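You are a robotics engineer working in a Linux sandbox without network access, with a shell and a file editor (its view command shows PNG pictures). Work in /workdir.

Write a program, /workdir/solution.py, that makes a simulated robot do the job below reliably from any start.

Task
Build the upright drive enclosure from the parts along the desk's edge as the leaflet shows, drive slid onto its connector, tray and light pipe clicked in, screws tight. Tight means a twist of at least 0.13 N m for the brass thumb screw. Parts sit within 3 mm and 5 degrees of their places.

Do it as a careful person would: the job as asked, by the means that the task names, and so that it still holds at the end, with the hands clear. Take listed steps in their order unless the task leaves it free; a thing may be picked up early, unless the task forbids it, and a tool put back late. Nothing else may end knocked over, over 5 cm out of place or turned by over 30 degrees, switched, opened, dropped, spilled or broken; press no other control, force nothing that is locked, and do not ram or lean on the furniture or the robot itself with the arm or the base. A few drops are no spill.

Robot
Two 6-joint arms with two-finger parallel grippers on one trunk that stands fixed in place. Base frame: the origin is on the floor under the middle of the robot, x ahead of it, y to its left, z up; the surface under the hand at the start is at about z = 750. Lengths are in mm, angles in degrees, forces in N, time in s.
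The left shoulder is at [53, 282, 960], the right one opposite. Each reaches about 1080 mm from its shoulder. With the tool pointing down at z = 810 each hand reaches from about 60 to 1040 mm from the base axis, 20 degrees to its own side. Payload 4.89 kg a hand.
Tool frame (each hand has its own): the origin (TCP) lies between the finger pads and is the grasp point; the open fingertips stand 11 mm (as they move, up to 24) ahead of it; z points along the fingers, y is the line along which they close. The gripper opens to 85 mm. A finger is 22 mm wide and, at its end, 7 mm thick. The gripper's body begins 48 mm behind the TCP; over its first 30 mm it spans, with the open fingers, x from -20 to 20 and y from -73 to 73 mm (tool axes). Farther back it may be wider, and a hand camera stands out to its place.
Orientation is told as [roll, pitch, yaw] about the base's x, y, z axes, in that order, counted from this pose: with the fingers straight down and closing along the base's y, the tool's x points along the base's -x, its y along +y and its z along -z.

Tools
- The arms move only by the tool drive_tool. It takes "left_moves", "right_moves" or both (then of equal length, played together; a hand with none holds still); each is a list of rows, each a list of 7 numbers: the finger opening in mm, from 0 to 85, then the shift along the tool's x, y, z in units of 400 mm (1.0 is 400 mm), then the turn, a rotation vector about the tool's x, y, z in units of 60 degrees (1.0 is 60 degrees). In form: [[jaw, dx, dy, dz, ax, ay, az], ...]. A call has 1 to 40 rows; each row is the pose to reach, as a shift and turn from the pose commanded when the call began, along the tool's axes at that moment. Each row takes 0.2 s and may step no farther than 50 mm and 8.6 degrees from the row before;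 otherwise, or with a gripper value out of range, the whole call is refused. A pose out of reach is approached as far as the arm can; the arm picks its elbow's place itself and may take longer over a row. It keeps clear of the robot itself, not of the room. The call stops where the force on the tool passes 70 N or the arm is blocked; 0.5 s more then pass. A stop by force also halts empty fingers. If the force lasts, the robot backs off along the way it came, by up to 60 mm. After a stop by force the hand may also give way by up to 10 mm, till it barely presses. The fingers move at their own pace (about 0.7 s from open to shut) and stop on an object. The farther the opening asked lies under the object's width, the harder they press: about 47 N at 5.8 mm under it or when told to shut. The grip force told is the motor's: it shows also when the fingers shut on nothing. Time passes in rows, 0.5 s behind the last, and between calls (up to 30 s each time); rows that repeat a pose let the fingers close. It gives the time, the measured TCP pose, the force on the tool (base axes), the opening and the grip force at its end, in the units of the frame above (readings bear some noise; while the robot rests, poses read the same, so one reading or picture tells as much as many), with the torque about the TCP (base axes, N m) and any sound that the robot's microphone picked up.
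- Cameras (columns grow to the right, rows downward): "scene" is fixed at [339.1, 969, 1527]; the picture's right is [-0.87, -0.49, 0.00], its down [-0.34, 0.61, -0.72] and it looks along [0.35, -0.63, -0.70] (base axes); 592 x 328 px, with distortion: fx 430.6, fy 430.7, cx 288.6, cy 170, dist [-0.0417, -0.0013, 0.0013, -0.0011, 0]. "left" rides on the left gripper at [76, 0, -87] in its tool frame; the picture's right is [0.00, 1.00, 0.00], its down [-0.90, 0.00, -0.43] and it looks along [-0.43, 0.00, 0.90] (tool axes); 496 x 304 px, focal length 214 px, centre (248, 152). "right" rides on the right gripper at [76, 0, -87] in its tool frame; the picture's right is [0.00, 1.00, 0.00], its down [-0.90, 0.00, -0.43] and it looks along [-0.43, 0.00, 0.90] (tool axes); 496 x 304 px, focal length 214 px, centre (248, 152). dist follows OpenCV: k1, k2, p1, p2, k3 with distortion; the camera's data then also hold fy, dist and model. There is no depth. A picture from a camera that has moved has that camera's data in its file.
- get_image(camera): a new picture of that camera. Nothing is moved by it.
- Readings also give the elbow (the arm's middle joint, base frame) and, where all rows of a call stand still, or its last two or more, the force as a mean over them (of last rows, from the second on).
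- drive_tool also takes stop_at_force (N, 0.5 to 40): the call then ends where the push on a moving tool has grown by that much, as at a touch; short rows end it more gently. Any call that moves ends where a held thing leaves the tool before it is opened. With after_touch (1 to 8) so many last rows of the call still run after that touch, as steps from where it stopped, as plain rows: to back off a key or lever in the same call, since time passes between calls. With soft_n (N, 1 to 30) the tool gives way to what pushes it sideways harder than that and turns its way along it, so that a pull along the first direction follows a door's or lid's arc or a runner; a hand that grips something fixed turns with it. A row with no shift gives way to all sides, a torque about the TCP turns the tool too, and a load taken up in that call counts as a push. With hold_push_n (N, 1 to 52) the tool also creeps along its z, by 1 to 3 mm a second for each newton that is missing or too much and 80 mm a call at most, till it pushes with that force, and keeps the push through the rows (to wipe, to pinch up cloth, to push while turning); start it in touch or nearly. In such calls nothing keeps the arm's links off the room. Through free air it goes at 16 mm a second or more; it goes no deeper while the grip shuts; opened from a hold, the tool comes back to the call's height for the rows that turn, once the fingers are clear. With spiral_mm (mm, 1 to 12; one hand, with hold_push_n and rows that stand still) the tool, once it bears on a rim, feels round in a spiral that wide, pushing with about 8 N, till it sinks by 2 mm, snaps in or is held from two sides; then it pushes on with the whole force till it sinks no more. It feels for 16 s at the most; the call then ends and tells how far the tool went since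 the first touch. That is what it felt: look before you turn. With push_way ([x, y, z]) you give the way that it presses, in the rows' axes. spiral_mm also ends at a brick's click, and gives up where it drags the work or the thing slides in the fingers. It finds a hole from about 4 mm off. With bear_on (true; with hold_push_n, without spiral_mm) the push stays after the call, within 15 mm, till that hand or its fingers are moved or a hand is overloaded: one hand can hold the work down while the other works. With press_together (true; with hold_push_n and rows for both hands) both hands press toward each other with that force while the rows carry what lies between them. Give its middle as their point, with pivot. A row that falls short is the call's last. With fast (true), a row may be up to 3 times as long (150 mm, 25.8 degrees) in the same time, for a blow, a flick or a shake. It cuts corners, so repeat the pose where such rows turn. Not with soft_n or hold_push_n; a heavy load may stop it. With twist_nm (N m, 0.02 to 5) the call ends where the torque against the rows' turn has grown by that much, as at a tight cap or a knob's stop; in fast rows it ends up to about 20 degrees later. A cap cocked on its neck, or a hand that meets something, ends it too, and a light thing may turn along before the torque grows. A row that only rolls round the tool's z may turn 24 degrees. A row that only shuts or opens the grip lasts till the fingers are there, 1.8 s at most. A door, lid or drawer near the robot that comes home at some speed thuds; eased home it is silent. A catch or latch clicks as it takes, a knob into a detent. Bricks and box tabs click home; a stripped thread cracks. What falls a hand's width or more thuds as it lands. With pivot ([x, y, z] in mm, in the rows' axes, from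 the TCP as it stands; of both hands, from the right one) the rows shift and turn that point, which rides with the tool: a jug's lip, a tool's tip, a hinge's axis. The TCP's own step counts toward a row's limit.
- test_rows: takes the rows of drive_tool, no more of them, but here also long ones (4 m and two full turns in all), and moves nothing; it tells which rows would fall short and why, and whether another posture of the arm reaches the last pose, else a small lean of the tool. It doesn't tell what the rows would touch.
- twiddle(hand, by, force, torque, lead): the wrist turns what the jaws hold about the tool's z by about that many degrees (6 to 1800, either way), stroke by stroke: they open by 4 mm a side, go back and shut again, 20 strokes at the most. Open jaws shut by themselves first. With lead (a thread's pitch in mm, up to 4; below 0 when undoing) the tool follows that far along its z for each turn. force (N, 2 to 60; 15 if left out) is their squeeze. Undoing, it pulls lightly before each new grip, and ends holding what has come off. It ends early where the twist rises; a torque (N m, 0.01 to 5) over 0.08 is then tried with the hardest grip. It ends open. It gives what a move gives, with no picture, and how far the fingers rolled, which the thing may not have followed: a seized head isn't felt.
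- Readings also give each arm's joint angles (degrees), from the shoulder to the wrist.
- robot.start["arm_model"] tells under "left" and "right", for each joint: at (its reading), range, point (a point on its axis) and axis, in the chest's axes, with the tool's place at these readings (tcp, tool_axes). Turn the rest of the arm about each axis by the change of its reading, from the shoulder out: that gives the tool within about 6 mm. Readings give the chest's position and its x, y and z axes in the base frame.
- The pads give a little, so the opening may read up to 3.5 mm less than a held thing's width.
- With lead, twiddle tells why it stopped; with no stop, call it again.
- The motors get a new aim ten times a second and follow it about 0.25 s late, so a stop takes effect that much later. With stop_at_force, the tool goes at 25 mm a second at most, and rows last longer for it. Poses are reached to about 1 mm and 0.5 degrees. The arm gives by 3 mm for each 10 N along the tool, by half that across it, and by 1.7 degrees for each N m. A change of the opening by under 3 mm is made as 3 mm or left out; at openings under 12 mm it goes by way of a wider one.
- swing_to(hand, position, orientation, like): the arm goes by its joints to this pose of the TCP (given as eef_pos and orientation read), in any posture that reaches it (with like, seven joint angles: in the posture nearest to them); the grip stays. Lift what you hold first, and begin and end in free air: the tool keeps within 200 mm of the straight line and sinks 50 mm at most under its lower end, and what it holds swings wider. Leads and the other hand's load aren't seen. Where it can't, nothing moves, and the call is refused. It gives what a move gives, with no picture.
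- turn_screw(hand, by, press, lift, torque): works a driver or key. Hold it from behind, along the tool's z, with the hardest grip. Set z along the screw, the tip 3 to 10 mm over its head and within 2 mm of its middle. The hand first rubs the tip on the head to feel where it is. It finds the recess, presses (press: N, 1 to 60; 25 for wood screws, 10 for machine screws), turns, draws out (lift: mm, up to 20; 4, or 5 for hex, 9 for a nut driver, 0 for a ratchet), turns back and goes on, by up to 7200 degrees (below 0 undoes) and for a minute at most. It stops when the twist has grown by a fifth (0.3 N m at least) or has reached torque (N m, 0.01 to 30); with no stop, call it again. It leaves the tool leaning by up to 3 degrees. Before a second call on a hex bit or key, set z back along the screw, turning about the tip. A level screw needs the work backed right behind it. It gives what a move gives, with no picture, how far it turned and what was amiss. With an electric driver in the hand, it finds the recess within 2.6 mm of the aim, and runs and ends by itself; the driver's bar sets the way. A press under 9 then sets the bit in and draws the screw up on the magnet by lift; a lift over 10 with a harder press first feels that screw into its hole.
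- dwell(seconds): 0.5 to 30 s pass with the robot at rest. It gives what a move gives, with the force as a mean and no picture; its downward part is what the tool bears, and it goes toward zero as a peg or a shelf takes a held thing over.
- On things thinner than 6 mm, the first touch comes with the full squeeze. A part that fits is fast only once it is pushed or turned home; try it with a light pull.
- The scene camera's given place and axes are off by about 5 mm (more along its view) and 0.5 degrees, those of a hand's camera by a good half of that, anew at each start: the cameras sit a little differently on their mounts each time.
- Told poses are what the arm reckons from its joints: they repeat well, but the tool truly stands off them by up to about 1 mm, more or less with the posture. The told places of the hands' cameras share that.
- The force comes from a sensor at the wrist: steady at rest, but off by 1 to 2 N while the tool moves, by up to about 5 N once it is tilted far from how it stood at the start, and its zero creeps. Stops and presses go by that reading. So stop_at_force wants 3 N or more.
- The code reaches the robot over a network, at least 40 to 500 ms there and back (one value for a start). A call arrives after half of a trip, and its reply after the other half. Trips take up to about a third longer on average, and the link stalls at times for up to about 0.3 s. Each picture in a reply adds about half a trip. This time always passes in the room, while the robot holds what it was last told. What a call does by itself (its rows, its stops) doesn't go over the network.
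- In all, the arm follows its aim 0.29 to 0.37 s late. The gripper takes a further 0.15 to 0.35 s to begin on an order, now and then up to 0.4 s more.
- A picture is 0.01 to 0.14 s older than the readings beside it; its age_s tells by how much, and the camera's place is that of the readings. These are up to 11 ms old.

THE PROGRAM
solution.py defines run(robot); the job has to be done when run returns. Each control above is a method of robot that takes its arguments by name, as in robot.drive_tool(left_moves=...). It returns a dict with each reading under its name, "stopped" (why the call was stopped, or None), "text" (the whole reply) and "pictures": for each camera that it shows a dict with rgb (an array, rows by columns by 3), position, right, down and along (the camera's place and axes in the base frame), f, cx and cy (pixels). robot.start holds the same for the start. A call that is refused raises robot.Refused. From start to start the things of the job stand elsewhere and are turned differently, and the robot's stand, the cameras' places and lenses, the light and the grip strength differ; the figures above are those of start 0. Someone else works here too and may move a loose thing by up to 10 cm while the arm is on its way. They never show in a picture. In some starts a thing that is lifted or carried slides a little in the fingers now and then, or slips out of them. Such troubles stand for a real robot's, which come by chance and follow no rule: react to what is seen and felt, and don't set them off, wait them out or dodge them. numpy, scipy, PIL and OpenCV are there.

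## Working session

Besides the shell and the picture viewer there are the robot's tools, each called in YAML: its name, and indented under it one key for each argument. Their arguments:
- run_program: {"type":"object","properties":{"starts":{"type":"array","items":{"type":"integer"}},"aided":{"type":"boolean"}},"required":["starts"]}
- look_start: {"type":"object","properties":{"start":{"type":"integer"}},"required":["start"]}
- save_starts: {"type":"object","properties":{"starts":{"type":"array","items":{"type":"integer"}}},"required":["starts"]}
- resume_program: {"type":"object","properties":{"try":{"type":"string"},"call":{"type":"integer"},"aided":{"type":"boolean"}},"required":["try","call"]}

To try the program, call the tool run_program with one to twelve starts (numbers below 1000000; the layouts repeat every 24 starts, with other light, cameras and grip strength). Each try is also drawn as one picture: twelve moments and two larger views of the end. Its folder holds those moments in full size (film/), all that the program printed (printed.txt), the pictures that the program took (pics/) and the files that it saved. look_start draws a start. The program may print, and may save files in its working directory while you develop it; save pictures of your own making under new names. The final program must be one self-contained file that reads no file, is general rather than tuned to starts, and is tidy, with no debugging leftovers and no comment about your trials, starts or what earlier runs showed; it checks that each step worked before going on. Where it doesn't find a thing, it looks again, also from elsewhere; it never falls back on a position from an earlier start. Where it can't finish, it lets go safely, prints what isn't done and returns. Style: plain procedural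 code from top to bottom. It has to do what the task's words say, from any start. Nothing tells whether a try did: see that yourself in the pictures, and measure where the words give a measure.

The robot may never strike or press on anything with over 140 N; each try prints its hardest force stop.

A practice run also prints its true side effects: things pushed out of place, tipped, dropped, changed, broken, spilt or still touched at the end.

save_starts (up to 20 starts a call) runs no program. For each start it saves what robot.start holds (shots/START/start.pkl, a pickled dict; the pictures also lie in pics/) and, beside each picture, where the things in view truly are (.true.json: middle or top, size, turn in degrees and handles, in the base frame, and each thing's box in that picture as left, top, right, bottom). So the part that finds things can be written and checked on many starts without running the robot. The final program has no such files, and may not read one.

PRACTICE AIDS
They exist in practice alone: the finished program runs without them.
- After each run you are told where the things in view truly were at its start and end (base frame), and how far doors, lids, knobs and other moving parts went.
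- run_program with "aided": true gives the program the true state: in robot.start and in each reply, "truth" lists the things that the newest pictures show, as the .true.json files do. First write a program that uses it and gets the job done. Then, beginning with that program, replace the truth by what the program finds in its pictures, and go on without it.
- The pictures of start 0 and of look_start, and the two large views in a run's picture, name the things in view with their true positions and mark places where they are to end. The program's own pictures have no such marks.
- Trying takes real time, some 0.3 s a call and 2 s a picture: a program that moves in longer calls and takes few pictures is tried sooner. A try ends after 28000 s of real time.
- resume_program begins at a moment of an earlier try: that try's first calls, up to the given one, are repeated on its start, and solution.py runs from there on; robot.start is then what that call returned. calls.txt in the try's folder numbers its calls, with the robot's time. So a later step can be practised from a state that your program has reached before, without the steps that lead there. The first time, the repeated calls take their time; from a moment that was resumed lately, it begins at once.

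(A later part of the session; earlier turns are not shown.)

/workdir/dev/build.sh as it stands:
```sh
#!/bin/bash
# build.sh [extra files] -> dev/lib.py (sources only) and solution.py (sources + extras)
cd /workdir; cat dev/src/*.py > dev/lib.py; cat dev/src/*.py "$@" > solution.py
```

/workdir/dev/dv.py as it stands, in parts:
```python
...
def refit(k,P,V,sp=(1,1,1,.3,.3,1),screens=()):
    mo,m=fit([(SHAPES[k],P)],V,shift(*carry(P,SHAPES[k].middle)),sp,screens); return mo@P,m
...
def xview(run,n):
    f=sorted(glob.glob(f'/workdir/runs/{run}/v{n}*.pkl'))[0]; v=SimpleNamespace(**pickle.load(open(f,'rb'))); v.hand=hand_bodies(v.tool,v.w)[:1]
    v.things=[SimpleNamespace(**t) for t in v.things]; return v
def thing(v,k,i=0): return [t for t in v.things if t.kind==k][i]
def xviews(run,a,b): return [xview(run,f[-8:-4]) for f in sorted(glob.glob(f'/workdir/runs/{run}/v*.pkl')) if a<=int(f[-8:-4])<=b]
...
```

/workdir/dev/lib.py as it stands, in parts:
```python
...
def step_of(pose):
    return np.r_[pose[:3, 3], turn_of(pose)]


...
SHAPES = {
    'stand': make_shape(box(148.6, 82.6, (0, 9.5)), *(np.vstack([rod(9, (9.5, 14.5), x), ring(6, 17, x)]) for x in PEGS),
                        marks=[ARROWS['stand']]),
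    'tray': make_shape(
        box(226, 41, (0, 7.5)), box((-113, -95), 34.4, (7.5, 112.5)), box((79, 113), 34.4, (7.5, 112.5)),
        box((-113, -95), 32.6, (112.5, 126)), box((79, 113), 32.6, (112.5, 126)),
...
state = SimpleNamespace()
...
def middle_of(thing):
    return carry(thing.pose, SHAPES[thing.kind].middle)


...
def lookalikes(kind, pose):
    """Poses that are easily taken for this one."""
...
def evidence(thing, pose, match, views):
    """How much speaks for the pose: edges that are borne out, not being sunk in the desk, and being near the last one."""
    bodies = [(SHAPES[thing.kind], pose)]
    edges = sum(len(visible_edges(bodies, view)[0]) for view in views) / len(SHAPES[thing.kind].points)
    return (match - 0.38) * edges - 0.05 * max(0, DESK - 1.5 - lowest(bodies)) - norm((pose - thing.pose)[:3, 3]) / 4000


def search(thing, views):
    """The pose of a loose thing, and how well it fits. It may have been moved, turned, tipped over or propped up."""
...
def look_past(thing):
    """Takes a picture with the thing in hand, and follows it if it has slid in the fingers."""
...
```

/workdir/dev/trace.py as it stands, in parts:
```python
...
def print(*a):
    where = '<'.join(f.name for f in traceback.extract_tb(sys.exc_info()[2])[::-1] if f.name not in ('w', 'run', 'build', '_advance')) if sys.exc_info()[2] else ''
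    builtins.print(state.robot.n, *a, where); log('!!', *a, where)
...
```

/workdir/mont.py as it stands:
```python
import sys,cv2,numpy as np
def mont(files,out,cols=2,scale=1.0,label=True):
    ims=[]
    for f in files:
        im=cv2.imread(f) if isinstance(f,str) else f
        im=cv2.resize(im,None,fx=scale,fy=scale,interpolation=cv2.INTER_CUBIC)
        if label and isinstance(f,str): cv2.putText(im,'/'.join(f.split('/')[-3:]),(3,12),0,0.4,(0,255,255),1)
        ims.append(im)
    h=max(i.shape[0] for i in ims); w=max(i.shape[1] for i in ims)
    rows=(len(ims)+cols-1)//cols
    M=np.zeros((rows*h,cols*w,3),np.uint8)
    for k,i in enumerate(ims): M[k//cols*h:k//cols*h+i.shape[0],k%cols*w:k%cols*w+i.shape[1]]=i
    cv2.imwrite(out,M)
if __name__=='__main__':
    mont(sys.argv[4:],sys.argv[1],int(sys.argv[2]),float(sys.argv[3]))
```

```bash
cd /workdir && cat > /tmp/b.py <<'EOF'
from dv import *
def prep(v):
    state.things=v.things; state.mirages={k:[] for k in SHAPES}
    for t in state.things: t.doubted=False
def ps(P): return '(%.1f %.1f %.1f) x %s z %s'%(*P[:3,3],P[:3,0],P[:3,2])
V=xviews('035_start2',85,87); prep(V[1]); t=thing(V[1],'rail')
t0=time.time(); P,m=search(t,V); print(ps(t.pose),'->',ps(P),m,time.time()-t0)
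for g in [t.pose]+lookalikes('rail',t.pose):
    r=lib.refit(t,g,V); print(ps(r[0]),r[1],evidence(t,*r,V))
v=xview('035_start1','0268'); prep(v); t=thing(v,'sleeve')
lib.look=lambda s:v; lib.tool=lambda s:v.tool; lib.opening=lambda s:v.w; lib.slipped=lambda t:False
b=t.pose; t0=time.time(); look_past(t); print(step_of(inv(b)@t.pose), [np.subtract(u['centre'],middle_of(t)) for u in v.truth if 'sleeve' in u['name'] and 'size' in u],time.time()-t0)
EOF
dev/py /tmp/b.py
```

```text
(758.5 67.1 749.4) x [0. 1. 0.] z [-0. -0.  1.] -> (758.5 66.9 759.8) x [0. 1. 0.] z [ 0.  0. -1.] 0.7297189844756243 1.1491808891296387
(758.5 67.1 749.7) x [0. 1. 0.] z [-0. -0.  1.] 0.8030638515765013 0.3177038657118935
(754.4 67.1 754.0) x [ 0.  1. -0.] z [ 1. -0.  0.] 0.3874380972107769 -0.018332411120157693
(764.4 67.1 754.0) x [0. 1. 0.] z [-1.  0. -0.] 0.4087241049973651 0.0041734580077072815
(758.5 66.9 759.7) x [0. 1. 0.] z [ 0.  0. -1.] 0.7298950710527901 0.4516552092188439
[ -4.75  -0.32 -18.08  -0.09   1.42  -0.1 ] [array([-0.11, -0.83, -0.19])] 2.0119941234588623
```

```bash
cd /workdir && cat /tmp/sim.txt | paste - - | cut -c1-220
```

```text
   The enclosure is built.	6 calls 390 pics 129 80s (730,-38,-80) screw:r25->(840,-440,0) pipe:l29->(720,286,90 lying) tray:r44->(824,-512,180) sleeve:r40->(824,-524,150)
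   The enclosure is built.	0 calls 421 pics 137 102s (730,-2,-80) pad:r24->(856,-272,60) rail:r25->(772,-472,120) tray:r44->(824,-592,180) sleeve:l41->(912,0,-90) screw:r35->(868,-204,0) pipe:r39->(892,-6,-90 lying)
   The enclosure is built.	1 calls 356 pics 121 86s (830,-64,-90) tray:r40->(828,-496,60) sleeve:r36->(880,-368,-90) rail:l16 pipe:r15
   The enclosure is built.	2 calls 383 pics 129 91s (724,56,-90) rail:r25->(788,-404,150) tray:r49->(820,-504,180) sleeve:l38->(904,0,-90) pipe:r34->(859,-106,-120 lying)
   The enclosure is built.	3 calls 440 pics 141 144s (836,28,-80) pad:r28->(748,-336,0) pad:r25->(860,-240,60) tray:r39->(824,-444,60) sleeve:l38->(924,396,60) rail:r53->(796,-381,-90 lying) screw:r31->(860,-168,0) pipe:
   The enclosure is built.	4 calls 353 pics 121 83s (788,28,-80) tray:r31->(791,-391,-120 lying) tray:r39->(800,-268,90) rail:l16 pipe:r15
   The enclosure is built.	5 calls 360 pics 125 92s (842,-98,-70) tray:r33->(895,-480,-90 lying) tray:r42->(868,-400,90) drive:r28->(840,-424,90)
   The enclosure is built.	7 calls 382 pics 125 103s (852,28,90) rail:r29->(748,-364,0) sleeve:l37->(820,-232,120) pipe:r38->(680,54,90 lying)
   The enclosure is built.	8 calls 368 pics 121 77s (862,0,-90) pad:r28->(824,-212,60) tray:r38->(828,-408,60) pipe:r15
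```

```bash
cd /workdir && pkill -f t_sim.py; rm -f dev/stop; dev/build.sh dev/trace.py && python3 -c "import solution" && cp -r dev/src dev/src036 && echo ok
```

```text
ok
```

run_program:
  starts: [12,13,14,15,16,17,18,19,20,21,22,23]
  aided: true

```text
start 12: the program ran to its end; ended at 2433 s after 766 calls; force stops 0; side effects: none; picture: runs/036_start12/film.png
truly, at the start (base frame, mm): enclosure stand middle [865.0, -51.0, 758.0], turned 78.0 degrees; damper pad middle [864.0, -252.0, 755.0], turned 157.0 degrees; damper pad middle [791.0, 144.0, 755.0], turned 46.0 degrees; damper pad middle [817.0, -199.0, 755.0], turned 112.0 degrees; bridge board middle [682.0, -386.0, 802.0], turned -4.0 degrees; locking wedge middle [685.0, -340.0, 806.0], turned -94.0 degrees; drive rail middle [899.0, 130.0, 757.0], turned -89.0 degrees; upright sleeve middle [871.0, 273.0, 812.0], turned -177.0 degrees; upright tray middle [849.0, -437.0, 769.0], turned 81.0 degrees; archive drive middle [702.0, 160.0, 805.0], turned 7.0 degrees; brass thumb screw middle [658.0, -476.0, 761.0], turned 81.0 degrees; brass thumb screw middle [700.0, -144.0, 761.0], turned -46.0 degrees; light pipe middle [705.0, -25.0, 756.0], turned -67.0 degrees; archive drive holder middle [702.0, 160.0, 761.0], turned -83.0 degrees; enclosure parts holder middle [688.0, -295.0, 760.0], turned -94.0 degrees; rail holder middle [752.0, -60.0, 755.0], turned -90.0 degrees
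truly, at the end (base frame, mm): enclosure stand middle [818.0, -54.0, 758.0], turned -89.0 degrees; upright sleeve middle [818.0, -55.0, 829.0], turned -89.0 degrees; upright tray middle [818.0, -54.0, 823.0], turned -89.0 degrees; brass thumb screw middle [820.0, -158.0, 889.0], turned 100.0 degrees; brass thumb screw middle [816.0, 50.0, 889.0], turned -55.0 degrees; light pipe middle [819.0, -123.0, 887.0], turned -178.0 degrees; enclosure leaflet middle [782.0, 542.0, 883.0], turned -78.0 degrees; enclosure parts holder middle [688.0, -295.0, 760.0], turned -94.0 degrees
truly, parts that move: screw box lid turns from 0 (shut) to 150 (open) degrees: -0 at the start, -0 to -0 on the way, -0 at the end; black enclosure power switch turns from -12 (shut) to 12 (open) degrees: -12 at the start, -12 to -12 on the way, -12 at the end
350 Setback: the tray has moved. fit_in<advance<advance<<genexpr>
766 The enclosure is built.

start 13: the program ran to its end; ended at 3923 s after 1149 calls; force stops 0; side effects: none; picture: runs/036_start13/film.png
truly, at the start (base frame, mm): enclosure stand middle [897.0, -36.0, 760.0], turned 17.0 degrees; damper pad middle [658.0, -25.0, 755.0], turned 69.0 degrees; damper pad middle [758.0, -355.0, 755.0], turned 76.0 degrees; damper pad middle [851.0, -142.0, 755.0], turned 164.0 degrees; bridge board middle [697.0, -349.0, 802.0], turned 0.0 degrees; locking wedge middle [697.0, -303.0, 806.0], turned -90.0 degrees; drive rail middle [698.0, -66.0, 757.0], turned 90.0 degrees; upright sleeve middle [845.0, 182.0, 810.0], turned -93.0 degrees; upright tray middle [887.0, -235.0, 815.0], turned 177.0 degrees; archive drive middle [692.0, 182.0, 805.0], turned 8.0 degrees; brass thumb screw middle [739.0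, -532.0, 761.0], turned 32.0 degrees; brass thumb screw middle [807.0, -129.0, 761.0], turned 96.0 degrees; light pipe middle [823.0, -380.0, 756.0], turned 153.0 degrees; enclosure parts holder middle [697.0, -258.0, 760.0], turned -90.0 degrees; archive drive holder middle [692.0, 182.0, 761.0], turned -82.0 degrees; rail holder middle [752.0, -60.0, 755.0], turned -90.0 degrees
truly, at the end (base frame, mm): enclosure stand middle [684.0, -30.0, 758.0], turned -88.0 degrees; upright sleeve middle [685.0, -30.0, 829.0], turned -88.0 degrees; upright tray middle [684.0, -30.0, 823.0], turned -88.0 degrees; brass thumb screw middle [680.0, 74.0, 889.0], turned 90.0 degrees; brass thumb screw middle [688.0, -133.0, 889.0], turned -91.0 degrees; light pipe middle [687.0, -98.0, 888.0], turned -162.0 degrees; enclosure leaflet middle [783.0, 575.0, 883.0], turned -81.0 degrees
truly, parts that move: screw box lid turns from 0 (shut) to 150 (open) degrees: -0 at the start, -0 to -0 on the way, -0 at the end
163 Setback: something has slipped from the right hand. drive<travel<fit_in<advance<advance<<genexpr>
284 Setback: the pad does not drop into its pocket. level_pad<finish<advance<advance<<genexpr>
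487 Setback: the board does not go in. sink<fit_in<advance<advance<<genexpr>
547 Setback: something has slipped from the right hand. drive<move<pick_up<advance<advance<<genexpr>
1001 Setback: the pipe is not in its seat. misfit<misfit<finish<advance<advance<<genexpr>
1046 Setback: the pipe is not where it was. track<track<inspect<pick_up<advance<advance<<genexpr>
1101 Setback: the pipe is not where it was. track<track<inspect<pick_up<advance<advance<<genexpr>
1147 Setback: the pipe is not where it was. track<track<inspect<pick_up<advance<advance<<genexpr>
1149 Not fitted: pipe.

start 14: the program ran to its end; ended at 2237 s after 698 calls; force stops 0; side effects: none; picture: runs/036_start14/film.png
truly, at the start (base frame, mm): enclosure stand middle [876.0, 9.0, 760.0], turned -15.0 degrees; damper pad middle [663.0, -92.0, 755.0], turned 117.0 degrees; damper pad middle [641.0, -210.0, 755.0], turned 45.0 degrees; damper pad middle [719.0, -86.0, 755.0], turned 131.0 degrees; bridge board middle [712.0, -326.0, 802.0], turned 0.0 degrees; locking wedge middle [712.0, -280.0, 806.0], turned -90.0 degrees; drive rail middle [731.0, 40.0, 763.0], turned -109.0 degrees; upright sleeve middle [859.0, 219.0, 810.0], turned -88.0 degrees; upright tray middle [854.0, -245.0, 769.0], turned -92.0 degrees; archive drive middle [750.0, 233.0, 805.0], turned 13.0 degrees; brass thumb screw middle [659.0, -143.0, 761.0], turned -129.0 degrees; brass thumb screw middle [676.0, -410.0, 761.0], turned 85.0 degrees; light pipe middle [759.0, -239.0, 756.0], turned -98.0 degrees; enclosure parts holder middle [712.0, -235.0, 760.0], turned -90.0 degrees; archive drive holder middle [750.0, 233.0, 761.0], turned -77.0 degrees; rail holder middle [731.0, 40.0, 755.0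], turned -109.0 degrees
truly, at the end (base frame, mm): enclosure stand middle [826.0, -9.0, 758.0], turned -84.0 degrees; upright sleeve middle [826.0, -9.0, 829.0], turned -84.0 degrees; upright tray middle [826.0, -9.0, 823.0], turned -84.0 degrees; brass thumb screw middle [815.0, 95.0, 889.0], turned -163.0 degrees; light pipe middle [833.0, -76.0, 887.0], turned -174.0 degrees; enclosure leaflet middle [780.0, 599.0, 883.0], turned -79.0 degrees
truly, parts that move: screw box lid turns from 0 (shut) to 150 (open) degrees: -0 at the start, -0 to -0 on the way, -0 at the end; black enclosure power switch turns from -12 (shut) to 12 (open) degrees: -12 at the start, -12 to -12 on the way, -12 at the end
698 The enclosure is built.

start 15: the program ran to its end; ended at 1526 s after 501 calls; force stops 0; side effects: none; picture: runs/036_start15/film.png
truly, at the start (base frame, mm): enclosure stand middle [916.0, -25.0, 758.0], turned 58.0 degrees; damper pad middle [713.0, -33.0, 755.0], turned -79.0 degrees; damper pad middle [732.0, 70.0, 755.0], turned 48.0 degrees; damper pad middle [693.0, -152.0, 755.0], turned -76.0 degrees; bridge board middle [749.0, -327.0, 802.0], turned -1.0 degrees; locking wedge middle [750.0, -281.0, 806.0], turned -92.0 degrees; drive rail middle [707.0, 265.0, 757.0], turned -86.0 degrees; upright sleeve middle [858.0, 191.0, 810.0], turned -88.0 degrees; upright tray middle [844.0, -302.0, 813.0], turned 90.0 degrees; archive drive middle [780.0, 237.0, 805.0], turned 1.0 degrees; brass thumb screw middle [728.0, -422.0, 761.0], turned -13.0 degrees; brass thumb screw middle [915.0, -154.0, 761.0], turned -123.0 degrees; enclosure parts holder middle [752.0, -236.0, 760.0], turned -92.0 degrees; rail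 holder middle [802.0, -10.0, 755.0], turned -90.0 degrees; archive drive holder middle [780.0, 237.0, 761.0], turned -89.0 degrees
truly, at the end (base frame, mm): enclosure stand middle [727.0, 16.0, 758.0], turned 95.0 degrees; damper pad middle [732.0, -46.0, 769.0], turned 5.0 degrees; damper pad middle [724.0, 55.0, 769.0], turned 95.0 degrees; damper pad middle [728.0, 6.0, 769.0], turned -175.0 degrees; bridge board middle [883.0, -272.0, 798.0], turned -120.0 degrees; locking wedge middle [750.0, -281.0, 806.0], turned -92.0 degrees; drive rail middle [707.0, 265.0, 757.0], turned -86.0 degrees; upright sleeve middle [858.0, 191.0, 810.0], turned -88.0 degrees; upright tray middle [727.0, 16.0, 823.0], turned 95.0 degrees; archive drive middle [780.0, 237.0, 805.0], turned 1.0 degrees; brass thumb screw middle [728.0, -422.0, 761.0], turned -13.0 degrees; brass thumb screw middle [915.0, -154.0, 761.0], turned -123.0 degrees
truly, parts that move: screw box lid turns from 0 (shut) to 150 (open) degrees: -0 at the start, -0 to -0 on the way, -0 at the end
375 Setback: the board does not go in. sink<fit_in<advance<advance<<genexpr>
423 Setback: the tray is not where it was. track<track<inspect<advance<advance<<genexpr>
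461 Setback: the tray is not where it was. track<track<inspect<advance<advance<<genexpr>
499 Setback: the tray is not where it was. track<track<inspect<advance<advance<<genexpr>
501 Not fitted: board, drive, wedge, rail, sleeve, screw, screw, pipe.

start 16: the program ran to its end; ended at 2435 s after 728 calls; force stops 0; side effects: none; picture: runs/036_start16/film.png
truly, at the start (base frame, mm): enclosure stand middle [912.0, 77.0, 758.0], turned 106.0 degrees; damper pad middle [823.0, 261.0, 755.0], turned 116.0 degrees; bridge board middle [744.0, -218.0, 802.0], turned -3.0 degrees; locking wedge middle [746.0, -172.0, 806.0], turned -93.0 degrees; drive rail middle [728.0, 143.0, 756.0], turned 26.0 degrees; upright sleeve middle [875.0, 318.0, 810.0], turned -90.0 degrees; upright tray middle [906.0, -271.0, 769.0], turned -94.0 degrees; archive drive middle [726.0, 322.0, 805.0], turned 5.0 degrees; brass thumb screw middle [683.0, -36.0, 761.0], turned -43.0 degrees; brass thumb screw middle [815.0, -25.0, 761.0], turned -76.0 degrees; light pipe middle [777.0, -271.0, 756.0], turned -129.0 degrees; archive drive holder middle [726.0, 322.0, 761.0], turned -85.0 degrees; enclosure parts holder middle [749.0, -127.0, 760.0], turned -93.0 degrees; rail holder middle [802.0, 90.0, 755.0], turned -90.0 degrees
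truly, at the end (base frame, mm): enclosure stand middle [735.0, 116.0, 758.0], turned 81.0 degrees; upright sleeve middle [736.0, 117.0, 829.0], turned 81.0 degrees; upright tray middle [735.0, 116.0, 823.0], turned 81.0 degrees; brass thumb screw middle [752.0, 219.0, 889.0], turned -177.0 degrees; brass thumb screw middle [718.0, 13.0, 889.0], turned -94.0 degrees; light pipe middle [747.0, 184.0, 887.0], turned -159.0 degrees; archive drive holder middle [726.0, 322.0, 761.0], turned -85.0 degrees
truly, parts that move: screw box lid turns from 0 (shut) to 150 (open) degrees: -0 at the start, -0 to -0 on the way, -0 at the end; black enclosure power switch turns from -12 (shut) to 12 (open) degrees: -12 at the start, -12 to -12 on the way, -12 at the end
728 The enclosure is built.

start 17: the program ran to its end; ended at 2376 s after 745 calls; force stops 0; side effects: none; picture: runs/036_start17/film.png
truly, at the start (base frame, mm): enclosure stand middle [930.0, -67.0, 760.0], turned -4.0 degrees; damper pad middle [715.0, -44.0, 755.0], turned 75.0 degrees; damper pad middle [688.0, -122.0, 755.0], turned -48.0 degrees; damper pad middle [852.0, -181.0, 755.0], turned 176.0 degrees; bridge board middle [741.0, -427.0, 802.0], turned 4.0 degrees; locking wedge middle [738.0, -382.0, 806.0], turned -86.0 degrees; drive rail middle [825.0, 18.0, 757.0], turned -2.0 degrees; upright sleeve middle [918.0, 147.0, 812.0], turned -161.0 degrees; upright tray middle [883.0, -390.0, 813.0], turned 58.0 degrees; archive drive middle [742.0, 135.0, 805.0], turned 9.0 degrees; brass thumb screw middle [926.0, -249.0, 761.0], turned -54.0 degrees; brass thumb screw middle [926.0, -186.0, 761.0], turned -86.0 degrees; light pipe middle [758.0, -531.0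, 756.0], turned -73.0 degrees; archive drive holder middle [742.0, 135.0, 761.0], turned -81.0 degrees; enclosure parts holder middle [735.0, -337.0, 760.0], turned -86.0 degrees; rail holder middle [802.0, -110.0, 755.0], turned -90.0 degrees
truly, at the end (base frame, mm): enclosure stand middle [727.0, -90.0, 758.0], turned 102.0 degrees; upright sleeve middle [728.0, -90.0, 829.0], turned 102.0 degrees; upright tray middle [727.0, -90.0, 823.0], turned 102.0 degrees; archive drive middle [729.0, -99.0, 825.0], turned -168.0 degrees; brass thumb screw middle [749.0, -192.0, 889.0], turned -49.0 degrees; brass thumb screw middle [706.0, 12.0, 889.0], turned -83.0 degrees; light pipe middle [714.0, -23.0, 887.0], turned -167.0 degrees; enclosure leaflet middle [827.0, 464.0, 883.0], turned -81.0 degrees
truly, parts that move: black enclosure power switch turns from -12 (shut) to 12 (open) degrees: -12 at the start, -12 to -12 on the way, -12 at the end
331 Setback: the board does not go in. sink<fit_in<advance<advance<<genexpr>
745 The enclosure is built.

start 18: the program ran to its end; ended at 2215 s after 714 calls; force stops 1, the hardest at 70 N; side effects: none; picture: runs/036_start18/film.png
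truly, at the start (base frame, mm): enclosure stand middle [833.0, 37.0, 758.0], turned -97.0 degrees; damper pad middle [694.0, -2.0, 755.0], turned -76.0 degrees; damper pad middle [642.0, 259.0, 755.0], turned 35.0 degrees; bridge board middle [707.0, -275.0, 802.0], turned 0.0 degrees; locking wedge middle [707.0, -229.0, 806.0], turned -90.0 degrees; drive rail middle [888.0, -135.0, 757.0], turned -74.0 degrees; upright sleeve middle [817.0, 269.0, 810.0], turned -86.0 degrees; upright tray middle [807.0, -230.0, 813.0], turned 81.0 degrees; archive drive middle [729.0, 217.0, 805.0], turned 3.0 degrees; brass thumb screw middle [683.0, 4.0, 771.0], turned -113.0 degrees; brass thumb screw middle [661.0, -46.0, 761.0], turned -107.0 degrees; light pipe middle [634.0, 105.0, 756.0], turned -89.0 degrees; archive drive holder middle [729.0, 217.0, 761.0], turned -87.0 degrees; enclosure leaflet middle [776.0, 632.0, 883.0], turned -80.0 degrees; enclosure parts holder middle [707.0, -184.0, 760.0], turned -90.0 degrees; hard drive middle [985.0, 525.0, 763.0], turned -86.0 degrees
truly, at the end (base frame, mm): enclosure stand middle [817.0, 6.0, 758.0], turned -94.0 degrees; upright sleeve middle [816.0, 5.0, 829.0], turned -94.0 degrees; upright tray middle [817.0, 6.0, 823.0], turned -94.0 degrees; brass thumb screw middle [810.0, -98.0, 889.0], turned -154.0 degrees; brass thumb screw middle [823.0, 110.0, 889.0], turned -90.0 degrees; light pipe middle [812.0, -63.0, 888.0], turned 178.0 degrees; enclosure leaflet middle [776.0, 632.0, 883.0], turned -80.0 degrees
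truly, parts that move: screw box lid turns from 0 (shut) to 150 (open) degrees: -0 at the start, -0 to -0 on the way, -0 at the end
714 The enclosure is built.

start 19: the program ran to its end; ended at 2054 s after 638 calls; force stops 0; side effects: none; picture: runs/036_start19/film.png
truly, at the start (base frame, mm): enclosure stand middle [845.0, -56.0, 758.0], turned 88.0 degrees; damper pad middle [763.0, -87.0, 755.0], turned 142.0 degrees; damper pad middle [845.0, -324.0, 755.0], turned 114.0 degrees; damper pad middle [726.0, -365.0, 755.0], turned -175.0 degrees; bridge board middle [662.0, -376.0, 802.0], turned 0.0 degrees; locking wedge middle [662.0, -330.0, 806.0], turned -90.0 degrees; drive rail middle [639.0, -2.0, 757.0], turned -102.0 degrees; upright sleeve middle [796.0, 155.0, 810.0], turned 133.0 degrees; upright tray middle [775.0, -288.0, 813.0], turned -90.0 degrees; archive drive middle [649.0, 159.0, 805.0], turned -1.0 degrees; brass thumb screw middle [711.0, -244.0, 761.0], turned -50.0 degrees; brass thumb screw middle [637.0, -134.0, 761.0], turned 6.0 degrees; light pipe middle [595.0, -459.0, 756.0], turned 65.0 degrees; archive drive holder middle [649.0, 159.0, 761.0], turned -91.0 degrees; enclosure parts holder middle [662.0, -285.0, 760.0], turned -90.0 degrees; rail holder middle [702.0, -60.0, 755.0], turned -90.0 degrees
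truly, at the end (base frame, mm): enclosure stand middle [763.0, 37.0, 758.0], turned 121.0 degrees; upright sleeve middle [764.0, 37.0, 829.0], turned 121.0 degrees; upright tray middle [763.0, 37.0, 823.0], turned 121.0 degrees; brass thumb screw middle [816.0, -53.0, 889.0], turned -28.0 degrees; brass thumb screw middle [632.0, 0.0, 761.0], turned 15.0 degrees; light pipe middle [595.0, -459.0, 756.0], turned 65.0 degrees; rail holder middle [702.0, -60.0, 755.0], turned -90.0 degrees; archive drive holder middle [649.0, 159.0, 761.0], turned -91.0 degrees; enclosure parts holder middle [662.0, -285.0, 760.0], turned -90.0 degrees
truly, parts that move: screw box lid turns from 0 (shut) to 150 (open) degrees: -0 at the start, -0 to -0 on the way, -0 at the end
545 Setback: the screw is not where it was. track<track<inspect<pick_up<advance<advance<<genexpr>
606 Setback: the screw meets nothing. sink_pins<fit_in<advance<advance<<genexpr>
616 Setback: the screw meets nothing. put_down<free_hands
626 Setback: the screw meets nothing. put_down<free_hands
638 Not fitted: screw, pipe.

start 20: the program ran to its end; ended at 1822 s after 640 calls; force stops 0; side effects: none; picture: runs/036_start20/film.png
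truly, at the start (base frame, mm): enclosure stand middle [849.0, 35.0, 758.0], turned 108.0 degrees; damper pad middle [668.0, 32.0, 755.0], turned 156.0 degrees; damper pad middle [650.0, 106.0, 755.0], turned 92.0 degrees; damper pad middle [641.0, -214.0, 755.0], turned -84.0 degrees; bridge board middle [704.0, -310.0, 802.0], turned -1.0 degrees; locking wedge middle [705.0, -264.0, 806.0], turned -91.0 degrees; drive rail middle [721.0, -15.0, 763.0], turned -94.0 degrees; upright sleeve middle [895.0, 223.0, 812.0], turned 172.0 degrees; upright tray middle [861.0, -300.0, 769.0], turned -95.0 degrees; archive drive middle [718.0, 176.0, 805.0], turned -8.0 degrees; brass thumb screw middle [658.0, -388.0, 761.0], turned -137.0 degrees; brass thumb screw middle [765.0, -125.0, 761.0], turned -127.0 degrees; light pipe middle [887.0, -147.0, 756.0], turned -16.0 degrees; archive drive holder middle [718.0, 176.0, 761.0], turned -98.0 degrees; enclosure parts holder middle [706.0, -219.0, 760.0], turned -91.0 degrees; rail holder middle [722.0, -15.0, 755.0], turned -94.0 degrees
truly, at the end (base frame, mm): enclosure stand middle [798.0, 24.0, 758.0], turned 106.0 degrees; damper pad middle [787.0, 63.0, 769.0], turned 106.0 degrees; damper pad middle [800.0, 15.0, 769.0], turned 106.0 degrees; damper pad middle [815.0, -35.0, 769.0], turned 16.0 degrees; bridge board middle [834.0, -253.0, 798.0], turned -120.0 degrees; locking wedge middle [705.0, -264.0, 806.0], turned -91.0 degrees; drive rail middle [721.0, -15.0, 763.0], turned -94.0 degrees; upright sleeve middle [895.0, 223.0, 812.0], turned 172.0 degrees; upright tray middle [798.0, 24.0, 823.0], turned 106.0 degrees; archive drive middle [718.0, 176.0, 805.0], turned -8.0 degrees; brass thumb screw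 middle [658.0, -388.0, 761.0], turned -137.0 degrees; brass thumb screw middle [765.0, -125.0, 761.0], turned -127.0 degrees; enclosure leaflet middle [793.0, 559.0, 883.0], turned -85.0 degrees
truly, parts that move: screw box lid turns from 0 (shut) to 150 (open) degrees: -0 at the start, -0 to -0 on the way, -0 at the end
118 Setback: something has slipped from the right hand. drive<travel<fit_in<advance<advance<<genexpr>
415 Setback: the board does not go in. sink<fit_in<advance<advance<<genexpr>
484 Setback: the tray has moved. fit_in<advance<advance<<genexpr>
564 Setback: the board does not go in. sink<fit_in<advance<advance<<genexpr>
627 Setback: the tray has moved. fit_in<advance<advance<<genexpr>
640 Not fitted: board, drive, wedge, rail, sleeve, screw, screw, pipe.

start 21: the program ran to its end; ended at 684 s after 211 calls; force stops 1, the hardest at 70 N; side effects: none; picture: runs/036_start21/film.png
truly, at the start (base frame, mm): enclosure stand middle [903.0, -98.0, 758.0], turned 1.0 degrees; damper pad middle [886.0, -220.0, 755.0], turned -99.0 degrees; damper pad middle [935.0, -271.0, 755.0], turned -109.0 degrees; damper pad middle [939.0, -204.0, 755.0], turned -33.0 degrees; bridge board middle [762.0, -426.0, 802.0], turned 0.0 degrees; locking wedge middle [762.0, -380.0, 806.0], turned -90.0 degrees; drive rail middle [703.0, -248.0, 757.0], turned 96.0 degrees; upright sleeve middle [935.0, 102.0, 812.0], turned -151.0 degrees; upright tray middle [812.0, -558.0, 769.0], turned 172.0 degrees; archive drive middle [734.0, 101.0, 805.0], turned 7.0 degrees; brass thumb screw middle [690.0, -338.0, 761.0], turned -84.0 degrees; brass thumb screw middle [910.0, -330.0, 761.0], turned -9.0 degrees; light pipe middle [842.0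, -379.0, 756.0], turned -45.0 degrees; archive drive holder middle [734.0, 101.0, 761.0], turned -83.0 degrees; enclosure parts holder middle [762.0, -335.0, 760.0], turned -90.0 degrees; rail holder middle [802.0, -110.0, 755.0], turned -90.0 degrees
truly, at the end (base frame, mm): enclosure stand middle [914.0, -29.0, 758.0], turned 0.0 degrees; damper pad middle [886.0, -220.0, 755.0], turned -99.0 degrees; damper pad middle [935.0, -271.0, 755.0], turned -109.0 degrees; damper pad middle [939.0, -204.0, 755.0], turned -33.0 degrees; bridge board middle [762.0, -426.0, 802.0], turned 0.0 degrees; locking wedge middle [762.0, -380.0, 806.0], turned -90.0 degrees; drive rail middle [703.0, -248.0, 757.0], turned 96.0 degrees; upright sleeve middle [935.0, 102.0, 812.0], turned -151.0 degrees; upright tray middle [812.0, -558.0, 769.0], turned 172.0 degrees; archive drive middle [734.0, 101.0, 805.0], turned 7.0 degrees; brass thumb screw middle [690.0, -338.0, 761.0], turned -84.0 degrees; brass thumb screw middle [910.0, -330.0, 761.0], turned -9.0 degrees; light pipe middle [842.0, -379.0, 756.0], turned -45.0 degrees
56 Setback: something has slipped from the right hand. drive<move<pick_up<advance<advance<<genexpr>
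107 Setback: something has slipped from the right hand. drive<set_jaws<grasp<pick_up<advance<advance<<genexpr>
153 Setback: the stand is not squarely between the jaws. grasp<pick_up<advance<advance<<genexpr>
206 Setback: the stand is not squarely between the jaws. grasp<pick_up<advance<advance<<genexpr>
211 Not fitted: stand, tray, pad, pad, pad, board, drive, wedge, rail, sleeve, screw, screw, pipe.

start 22: the program ran to its end; ended at 2287 s after 672 calls; force stops 0; side effects: none; picture: runs/036_start22/film.png
truly, at the start (base frame, mm): enclosure stand middle [864.0, -58.0, 758.0], turned -2.0 degrees; damper pad middle [644.0, 99.0, 755.0], turned 79.0 degrees; damper pad middle [668.0, -465.0, 755.0], turned -155.0 degrees; damper pad middle [684.0, -124.0, 755.0], turned -114.0 degrees; bridge board middle [703.0, -406.0, 802.0], turned 1.0 degrees; locking wedge middle [703.0, -361.0, 806.0], turned -90.0 degrees; drive rail middle [876.0, -163.0, 757.0], turned -17.0 degrees; upright sleeve middle [874.0, 134.0, 812.0], turned 166.0 degrees; upright tray middle [868.0, -327.0, 770.0], turned -177.0 degrees; archive drive middle [705.0, 90.0, 805.0], turned 0.0 degrees; brass thumb screw middle [887.0, -451.0, 761.0], turned 99.0 degrees; brass thumb screw middle [708.0, -26.0, 761.0], turned 145.0 degrees; light pipe middle [849.0, -526.0, 756.0], turned 153.0 degrees; archive drive holder middle [705.0, 90.0, 761.0], turned -90.0 degrees; enclosure parts holder middle [702.0, -316.0, 760.0], turned -90.0 degrees; enclosure leaflet middle [785.0, 470.0, 883.0], turned -83.0 degrees
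truly, at the end (base frame, mm): enclosure stand middle [808.0, 5.0, 758.0], turned 101.0 degrees; upright sleeve middle [809.0, 5.0, 829.0], turned 101.0 degrees; upright tray middle [808.0, 5.0, 823.0], turned 101.0 degrees; brass thumb screw middle [827.0, -97.0, 889.0], turned 102.0 degrees; brass thumb screw middle [788.0, 107.0, 889.0], turned 171.0 degrees; enclosure leaflet middle [785.0, 470.0, 883.0], turned -83.0 degrees; enclosure parts holder middle [702.0, -316.0, 760.0], turned -90.0 degrees
truly, parts that move: screw box lid turns from 0 (shut) to 150 (open) degrees: -0 at the start, -0 to -0 on the way, -0 at the end; black enclosure power switch turns from -12 (shut) to 12 (open) degrees: -12 at the start, -12 to -12 on the way, -12 at the end
672 The enclosure is built.

start 23: the program ran to its end; ended at 1780 s after 603 calls; force stops 0; side effects: none; picture: runs/036_start23/film.png
truly, at the start (base frame, mm): enclosure stand middle [902.0, 160.0, 758.0], turned -70.0 degrees; damper pad middle [692.0, -184.0, 755.0], turned 160.0 degrees; damper pad middle [704.0, -251.0, 755.0], turned -126.0 degrees; damper pad middle [711.0, -24.0, 755.0], turned 38.0 degrees; bridge board middle [762.0, -326.0, 802.0], turned 0.0 degrees; locking wedge middle [762.0, -280.0, 806.0], turned -90.0 degrees; drive rail middle [919.0, -93.0, 757.0], turned 4.0 degrees; upright sleeve middle [925.0, 301.0, 812.0], turned -9.0 degrees; upright tray middle [879.0, -246.0, 813.0], turned -93.0 degrees; archive drive middle [726.0, 168.0, 805.0], turned 2.0 degrees; brass thumb screw middle [817.0, -459.0, 761.0], turned 56.0 degrees; light pipe middle [866.0, 5.0, 756.0], turned 42.0 degrees; archive drive holder middle [726.0, 168.0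, 761.0], turned -88.0 degrees; enclosure leaflet middle [840.0, 577.0, 883.0], turned -81.0 degrees
truly, at the end (base frame, mm): enclosure stand middle [861.0, 27.0, 758.0], turned -89.0 degrees; bridge board middle [862.0, -42.0, 816.0], turned 1.0 degrees; locking wedge middle [859.0, 116.0, 820.0], turned -88.0 degrees; drive rail middle [867.0, 41.0, 879.0], turned -89.0 degrees; upright sleeve middle [925.0, 301.0, 812.0], turned -9.0 degrees; upright tray middle [861.0, 27.0, 823.0], turned -89.0 degrees; archive drive middle [860.0, 36.0, 825.0], turned 1.0 degrees; brass thumb screw middle [817.0, -459.0, 761.0], turned 56.0 degrees; brass thumb screw middle [807.0, -304.0, 761.0], turned 124.0 degrees; light pipe middle [737.0, 44.0, 757.0], turned 120.0 degrees
truly, parts that move: screw box lid turns from 0 (shut) to 150 (open) degrees: -0 at the start, -0 to -0 on the way, -0 at the end; black enclosure power switch turns from -12 (shut) to 12 (open) degrees: -12 at the start, -12 to -12 on the way, -12 at the end
499 Setback: there is no way to handle the sleeve. plan<next_move<advance<advance<<genexpr>
533 Setback: there is no way to handle the sleeve. plan<next_move<advance<advance<<genexpr>
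567 Setback: there is no way to handle the sleeve. plan<next_move<advance<advance<<genexpr>
601 Setback: there is no way to handle the sleeve. plan<next_move<advance<advance<<genexpr>
603 Not fitted: sleeve, screw, screw, pipe.
```

```bash
cd /workdir; dev/lg 036_start15 335 378 | cut -c1-170; echo; dev/lg 036_start17 300 332 'track|confirm|inhand|sink|MOVE' | cut -c1-170
```

```text
335 . travel>rest>travel l 6 [724.3 -8.4 945.4] [0.2 8.0 -90.5] F [0.3 -1.1 -0.2] w 0.0
336 . travel>rest>travel l 40 [506.1 446.7 1091.9] [0.7 0.8 -11.7] F [0.8 -0.7 0.6] w 85.2
337 . travel>rest>travel l 7 [450.6 469.9 1079.4] [-0.1 0.3 -0.1] F [1.2 -0.7 -0.5] w 85.2
338 . <genexpr>>inspect>travel r 40 [729.6 -136.1 1035.4] [0.2 -0.1 -64.9] F [-0.1 0.2 1.2] w 84.8
339 . <genexpr>>inspect>travel r 20 [725.0 76.1 867.7] [-0.2 -0.3 -90.0] F [-0.5 0.7 0.6] w 84.8
341 . <genexpr>>inspect>travel r 26 [693.5 52.5 914.2] [9.4 -12.1 -1.1] F [0.1 -0.6 1.2] w 84.8
342 track tray 0.63 moved [-0.2 -0.1 0. 0. 0. -0.1] (724.6 4.3 760.7 yaw 89.6 up [-0. -0.2]) TRUE-mid [ 0.6 0.7 -0.7] yaw 90 tilt 0
343 . pick_up>inspect>travel r 24 [750.0 -327.0 910.5] [0.2 -0.1 0.2] F [0.1 0.1 1.3] w 84.8
345 . pick_up>inspect>travel r 22 [750.0 -327.9 910.6] [0.0 -0.2 -120.2] F [-0.4 0.5 0.8] w 84.8
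346 track board 0.60 moved [ -0.8 -0.4 0.8 0.7 0.7 179.4] (749.4 -328.7 755.2 yaw 88.2 up [ 2.6 -0. ]) TRUE-mid [-0.2 7.6 -1. ] yaw -1 tilt 87
347 . pick_up>grasp>travel r 36 [748.7 -341.0 904.2] [0.0 -2.3 88.3] F [0.0 0.4 1.2] w 42.8
348 confirm board True [-0.1 0.1 0. -0.1 -0.1 0.1] 0.55 [-0.2 0.3 -0.2 -0. 0. 0.8] 0.53 [-0.1 0. 0.1 0. 0. 0. ] 0.58
349 . pick_up>grasp>settle r 4 [748.8 -341.1 888.5] [0.0 -2.3 88.2] F [-0.4 0.1 1.5] w 42.8
350 . pick_up>grasp>feel r 8 [748.9 -338.6 858.8] [0.1 -2.8 88.2] F [-0.1 -0.2 0.6] w 42.8
351 . pick_up>grasp>settle r 1 [748.9 -339.7 858.8] [0.1 -2.9 88.2] F [-0.1 0.2 0.7] w 42.8
352 . pick_up>grasp>set_jaws r 4 [749.0 -339.6 857.9] [0.1 -2.9 88.2] F [-0.5 -0.1 0.5] w 30.0
353 . <genexpr>>pick_up r 7 [748.7 -339.6 893.6] [0.1 -2.8 88.2] F [0.2 0.1 -0.6] w 30.0
354 . <genexpr>>fit_in>travel r 40 [767.9 -92.0 1028.1] [0.0 -1.2 89.2] F [-0.9 0.0 0.1] w 30.0
355 . <genexpr>>fit_in>travel r 29 [725.4 61.9 905.8] [-0.2 0.7 89.4] F [-0.7 -5.2 2.2] w 30.0
356 inhand board [-0.3 -0. -4.4 0. 2. 0. ] 0.28 [ 2. -0. 4.6 0. 0.8 -0. ] 0.36 moved [ 3.1 0. 0.1 0. -2.9 0. ] APPLIED TRUE-mid [ 0.4 14.7 1.3] yaw 0 tilt 79
356 confirm tray True [ 0.4 0.6 0.4 0.1 -0. 0.7] 0.37 [ 0.2 4.6 3.1 0. -0. 0.8] 0.42 [-0. 0. 0. -0. 0. 0.] 0.53
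357 . fit_in>line_up>settle r 3 [725.4 71.6 898.3] [-0.4 2.7 89.6] F [0.0 -7.3 1.8] w 30.0
358 . fit_in>line_up>settle r 1 [723.6 73.0 897.9] [-0.5 2.3 89.6] F [0.9 -4.1 0.2] w 30.0
359 . fit_in>line_up>settle r 1 [724.3 73.4 899.3] [0.3 2.4 89.5] F [1.0 -2.5 0.2] w 30.0
360 . fit_in>line_up>settle r 1 [725.1 72.1 899.1] [-0.3 2.2 89.6] F [0.3 0.5 0.1] w 30.0
361 . fit_in>line_up>settle r 1 [724.2 72.0 898.7] [0.2 2.8 89.6] F [-0.1 0.2 -0.1] w 30.0
362 . fit_in>line_up>settle r 1 [725.3 72.1 898.7] [0.1 2.7 89.6] F [-0.4 0.3 0.1] w 30.0
363 . fit_in>sink>feel r 13 [725.6 72.1 893.8] [0.0 2.6 89.6] F [-0.3 0.5 1.4] w 30.0 stop 5: force
364 inhand board [-1. -0. -0.7 0. 0. -0. ] 0.34 [-1.3 -0. -0.8 0. -0.7 0. ] 0.50 moved [ 2.4 -0. 0.8 -0. -0.7 -0. ] APPLIED TRUE-mid [ 0.4 7.5 -1.4] yaw 0 tilt 89
365 . fit_in>sink>press r 8 hold=10 spir=3 [725.0 70.3 893.0] [-0.3 2.1 88.7] F [-0.7 3.4 8.1] w 30.0 the right tool went since the first touch: [-0.4 -1.9 -0.6]
366 . fit_in>sink>press r 8 hold=1 [725.6 68.2 893.0] [0.1 2.7 89.7] F [-0.1 0.1 2.3] w 30.0
367 . fit_in>sink>feel r 11 [725.3 68.1 893.0] [-0.1 2.5 89.7] F [0.3 0.5 0.8] w 30.0 stop 3: force
368 . fit_in>sink>press r 8 hold=10 spir=3 [724.0 66.6 892.8] [-1.0 2.7 88.9] F [3.5 -1.2 9.4] w 30.0 the right tool went since the first touch: [-1.4 -1.6 0.0]
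369 . fit_in>sink>press r 8 hold=1 [722.3 66.6 893.4] [0.0 2.8 89.4] F [-0.3 0.0 0.5] w 30.0
370 . fit_in>sink>feel r 11 [722.3 66.6 893.4] [0.0 2.8 89.4] F [-0.3 0.1 0.9] w 30.0 stop 4: force
371 . fit_in>sink>press r 8 hold=10 spir=3 [722.4 68.0 892.8] [-0.5 2.7 89.0] F [2.3 -2.3 9.3] w 30.0 the right tool went since the first touch: [0.2 1.5 -0.6]
372 . fit_in>sink>press r 8 hold=1 [720.8 68.6 893.1] [0.5 2.2 90.0] F [0.1 0.0 0.5] w 30.0
373 . fit_in>sink>feel r 11 [720.8 68.6 893.1] [0.5 2.2 90.0] F [0.0 -0.3 0.7] w 30.0 stop 3: force
374 . fit_in>sink>press r 8 hold=10 spir=3 [722.5 68.2 892.8] [0.9 1.7 89.9] F [-4.5 2.6 8.6] w 30.0 the right tool went since the first touch: [1.5 -0.5 -0.6]
375 . fit_in>sink>press r 8 hold=1 [723.8 67.0 894.1] [0.4 2.2 90.3] F [-0.5 0.2 0.7] w 30.0
375 !! Setback: the board does not go in. sink<fit_in<advance<advance<<genexpr>
376 . _run_code>free_hands>set_jaws r 4 [723.8 66.9 894.1] [0.4 2.2 90.3] F [-0.5 0.5 0.7] w 30.0
377 . free_hands>put_down>travel r 40 [869.1 -241.8 908.0] [0.4 2.9 -21.5] F [-0.4 -0.2 0.2] w 30.0
378 . free_hands>put_down>travel r 6 [874.6 -266.7 876.9] [-0.1 3.1 -29.9] F [0.0 0.2 0.4] w 30.0

300 track board 0.54 moved [-0.9 -1.9 -0.2 -1.8 0.7 -1. ] (739.6 -427.9 753.2 yaw -87.4 up [-2.7 -1.5]) TRUE-mid [ 0.2 -0.7 0.7] yaw 4 tilt 87
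302 confirm board True [-0.1 -0.1 0. 0.2 -0.3 -0. ] 0.46 [ 0. 0.4 0.3 0.8 -1.2 -0.3] 0.55 [-0. -0. 0. 0. -0. -0.1] 0.49
311 inhand board [-0.1 -0. -3. 0. 0.7 0. ] 0.36 [ 2.7 -0. 3. 0. 0.8 -0. ] 0.33 moved [ 8.9 -0.1 -1.2 -0.1 -3.5 0. ] APPLIED TRUE-mid [ 1.2 -6.1 2.3] yaw -169 tilt 90
311 confirm tray True [ 0.1 0. 0.4 0. -0. -0. ] 0.57 [ 0.1 -0.1 0.6 0. -0. -0. ] 0.57 [-0. 0. 0.1 0. 0. -0. ] 0.44
319 . fit_in>sink>feel r 13 [718.5 -39.0 892.7] [0.1 3.5 100.6] F [-0.7 -0.6 -0.3] w 30.0 stop 6: force
320 inhand board [ 0. 0. 0. -0. 0. -0.] 0.46 [-0.2 0. 0.3 -0. 0.5 -0. ] 0.47 moved [ 0. 0. -0. 0. 0. -0.] TRUE-mid [ 1.4 -5.5 3.3] yaw -169 tilt 86
321 . fit_in>sink>press r 8 hold=10 spir=3 [718.4 -41.1 892.4] [-0.4 3.0 99.6] F [-0.2 2.0 5.5] w 30.0 the right tool went since the first touch: [-0.2 -2.2 -0.4]
322 . fit_in>sink>press r 8 hold=1 [718.2 -42.6 893.0] [-0.3 3.2 100.5] F [1.9 0.4 1.6] w 30.0
323 . fit_in>sink>feel r 10 [719.0 -42.3 892.7] [-0.3 3.3 100.5] F [1.2 0.2 -0.1] w 30.0 stop 4: force
324 . fit_in>sink>press r 8 hold=10 spir=3 [717.2 -42.0 892.8] [-1.3 3.7 99.7] F [5.7 -1.5 6.8] w 30.0 the right tool went since the first touch: [-1.4 0.1 0.0]
325 . fit_in>sink>press r 8 hold=1 [714.1 -41.0 893.2] [0.2 3.3 100.7] F [-0.5 -1.2 0.3] w 30.0
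326 . fit_in>sink>feel r 10 [714.3 -41.0 893.3] [0.1 3.3 100.7] F [0.1 -1.0 0.7] w 30.0 stop 3: force
327 . fit_in>sink>press r 8 hold=10 spir=3 [715.4 -41.2 892.2] [-0.4 2.7 99.6] F [0.4 2.5 7.9] w 30.0 the right tool went since the first touch: [1.1 -0.2 -1.0]
328 . fit_in>sink>press r 8 hold=1 [715.2 -42.3 892.6] [-0.5 3.3 100.0] F [1.9 0.0 0.7] w 30.0
329 . fit_in>sink>feel r 10 [715.6 -42.3 892.5] [-0.3 3.3 100.0] F [2.0 0.4 0.9] w 30.0 stop 3: force
330 . fit_in>sink>press r 8 hold=10 spir=3 [714.2 -42.5 892.3] [-1.0 3.7 99.6] F [5.7 -3.0 7.8] w 30.0 the right tool went since the first touch: [-1.2 0.0 0.0]
331 . fit_in>sink>press r 8 hold=1 [711.3 -41.5 893.3] [0.2 3.3 100.7] F [0.6 -0.6 -0.2] w 30.0
331 !! Setback: the board does not go in. sink<fit_in<advance<advance<<genexpr>
```

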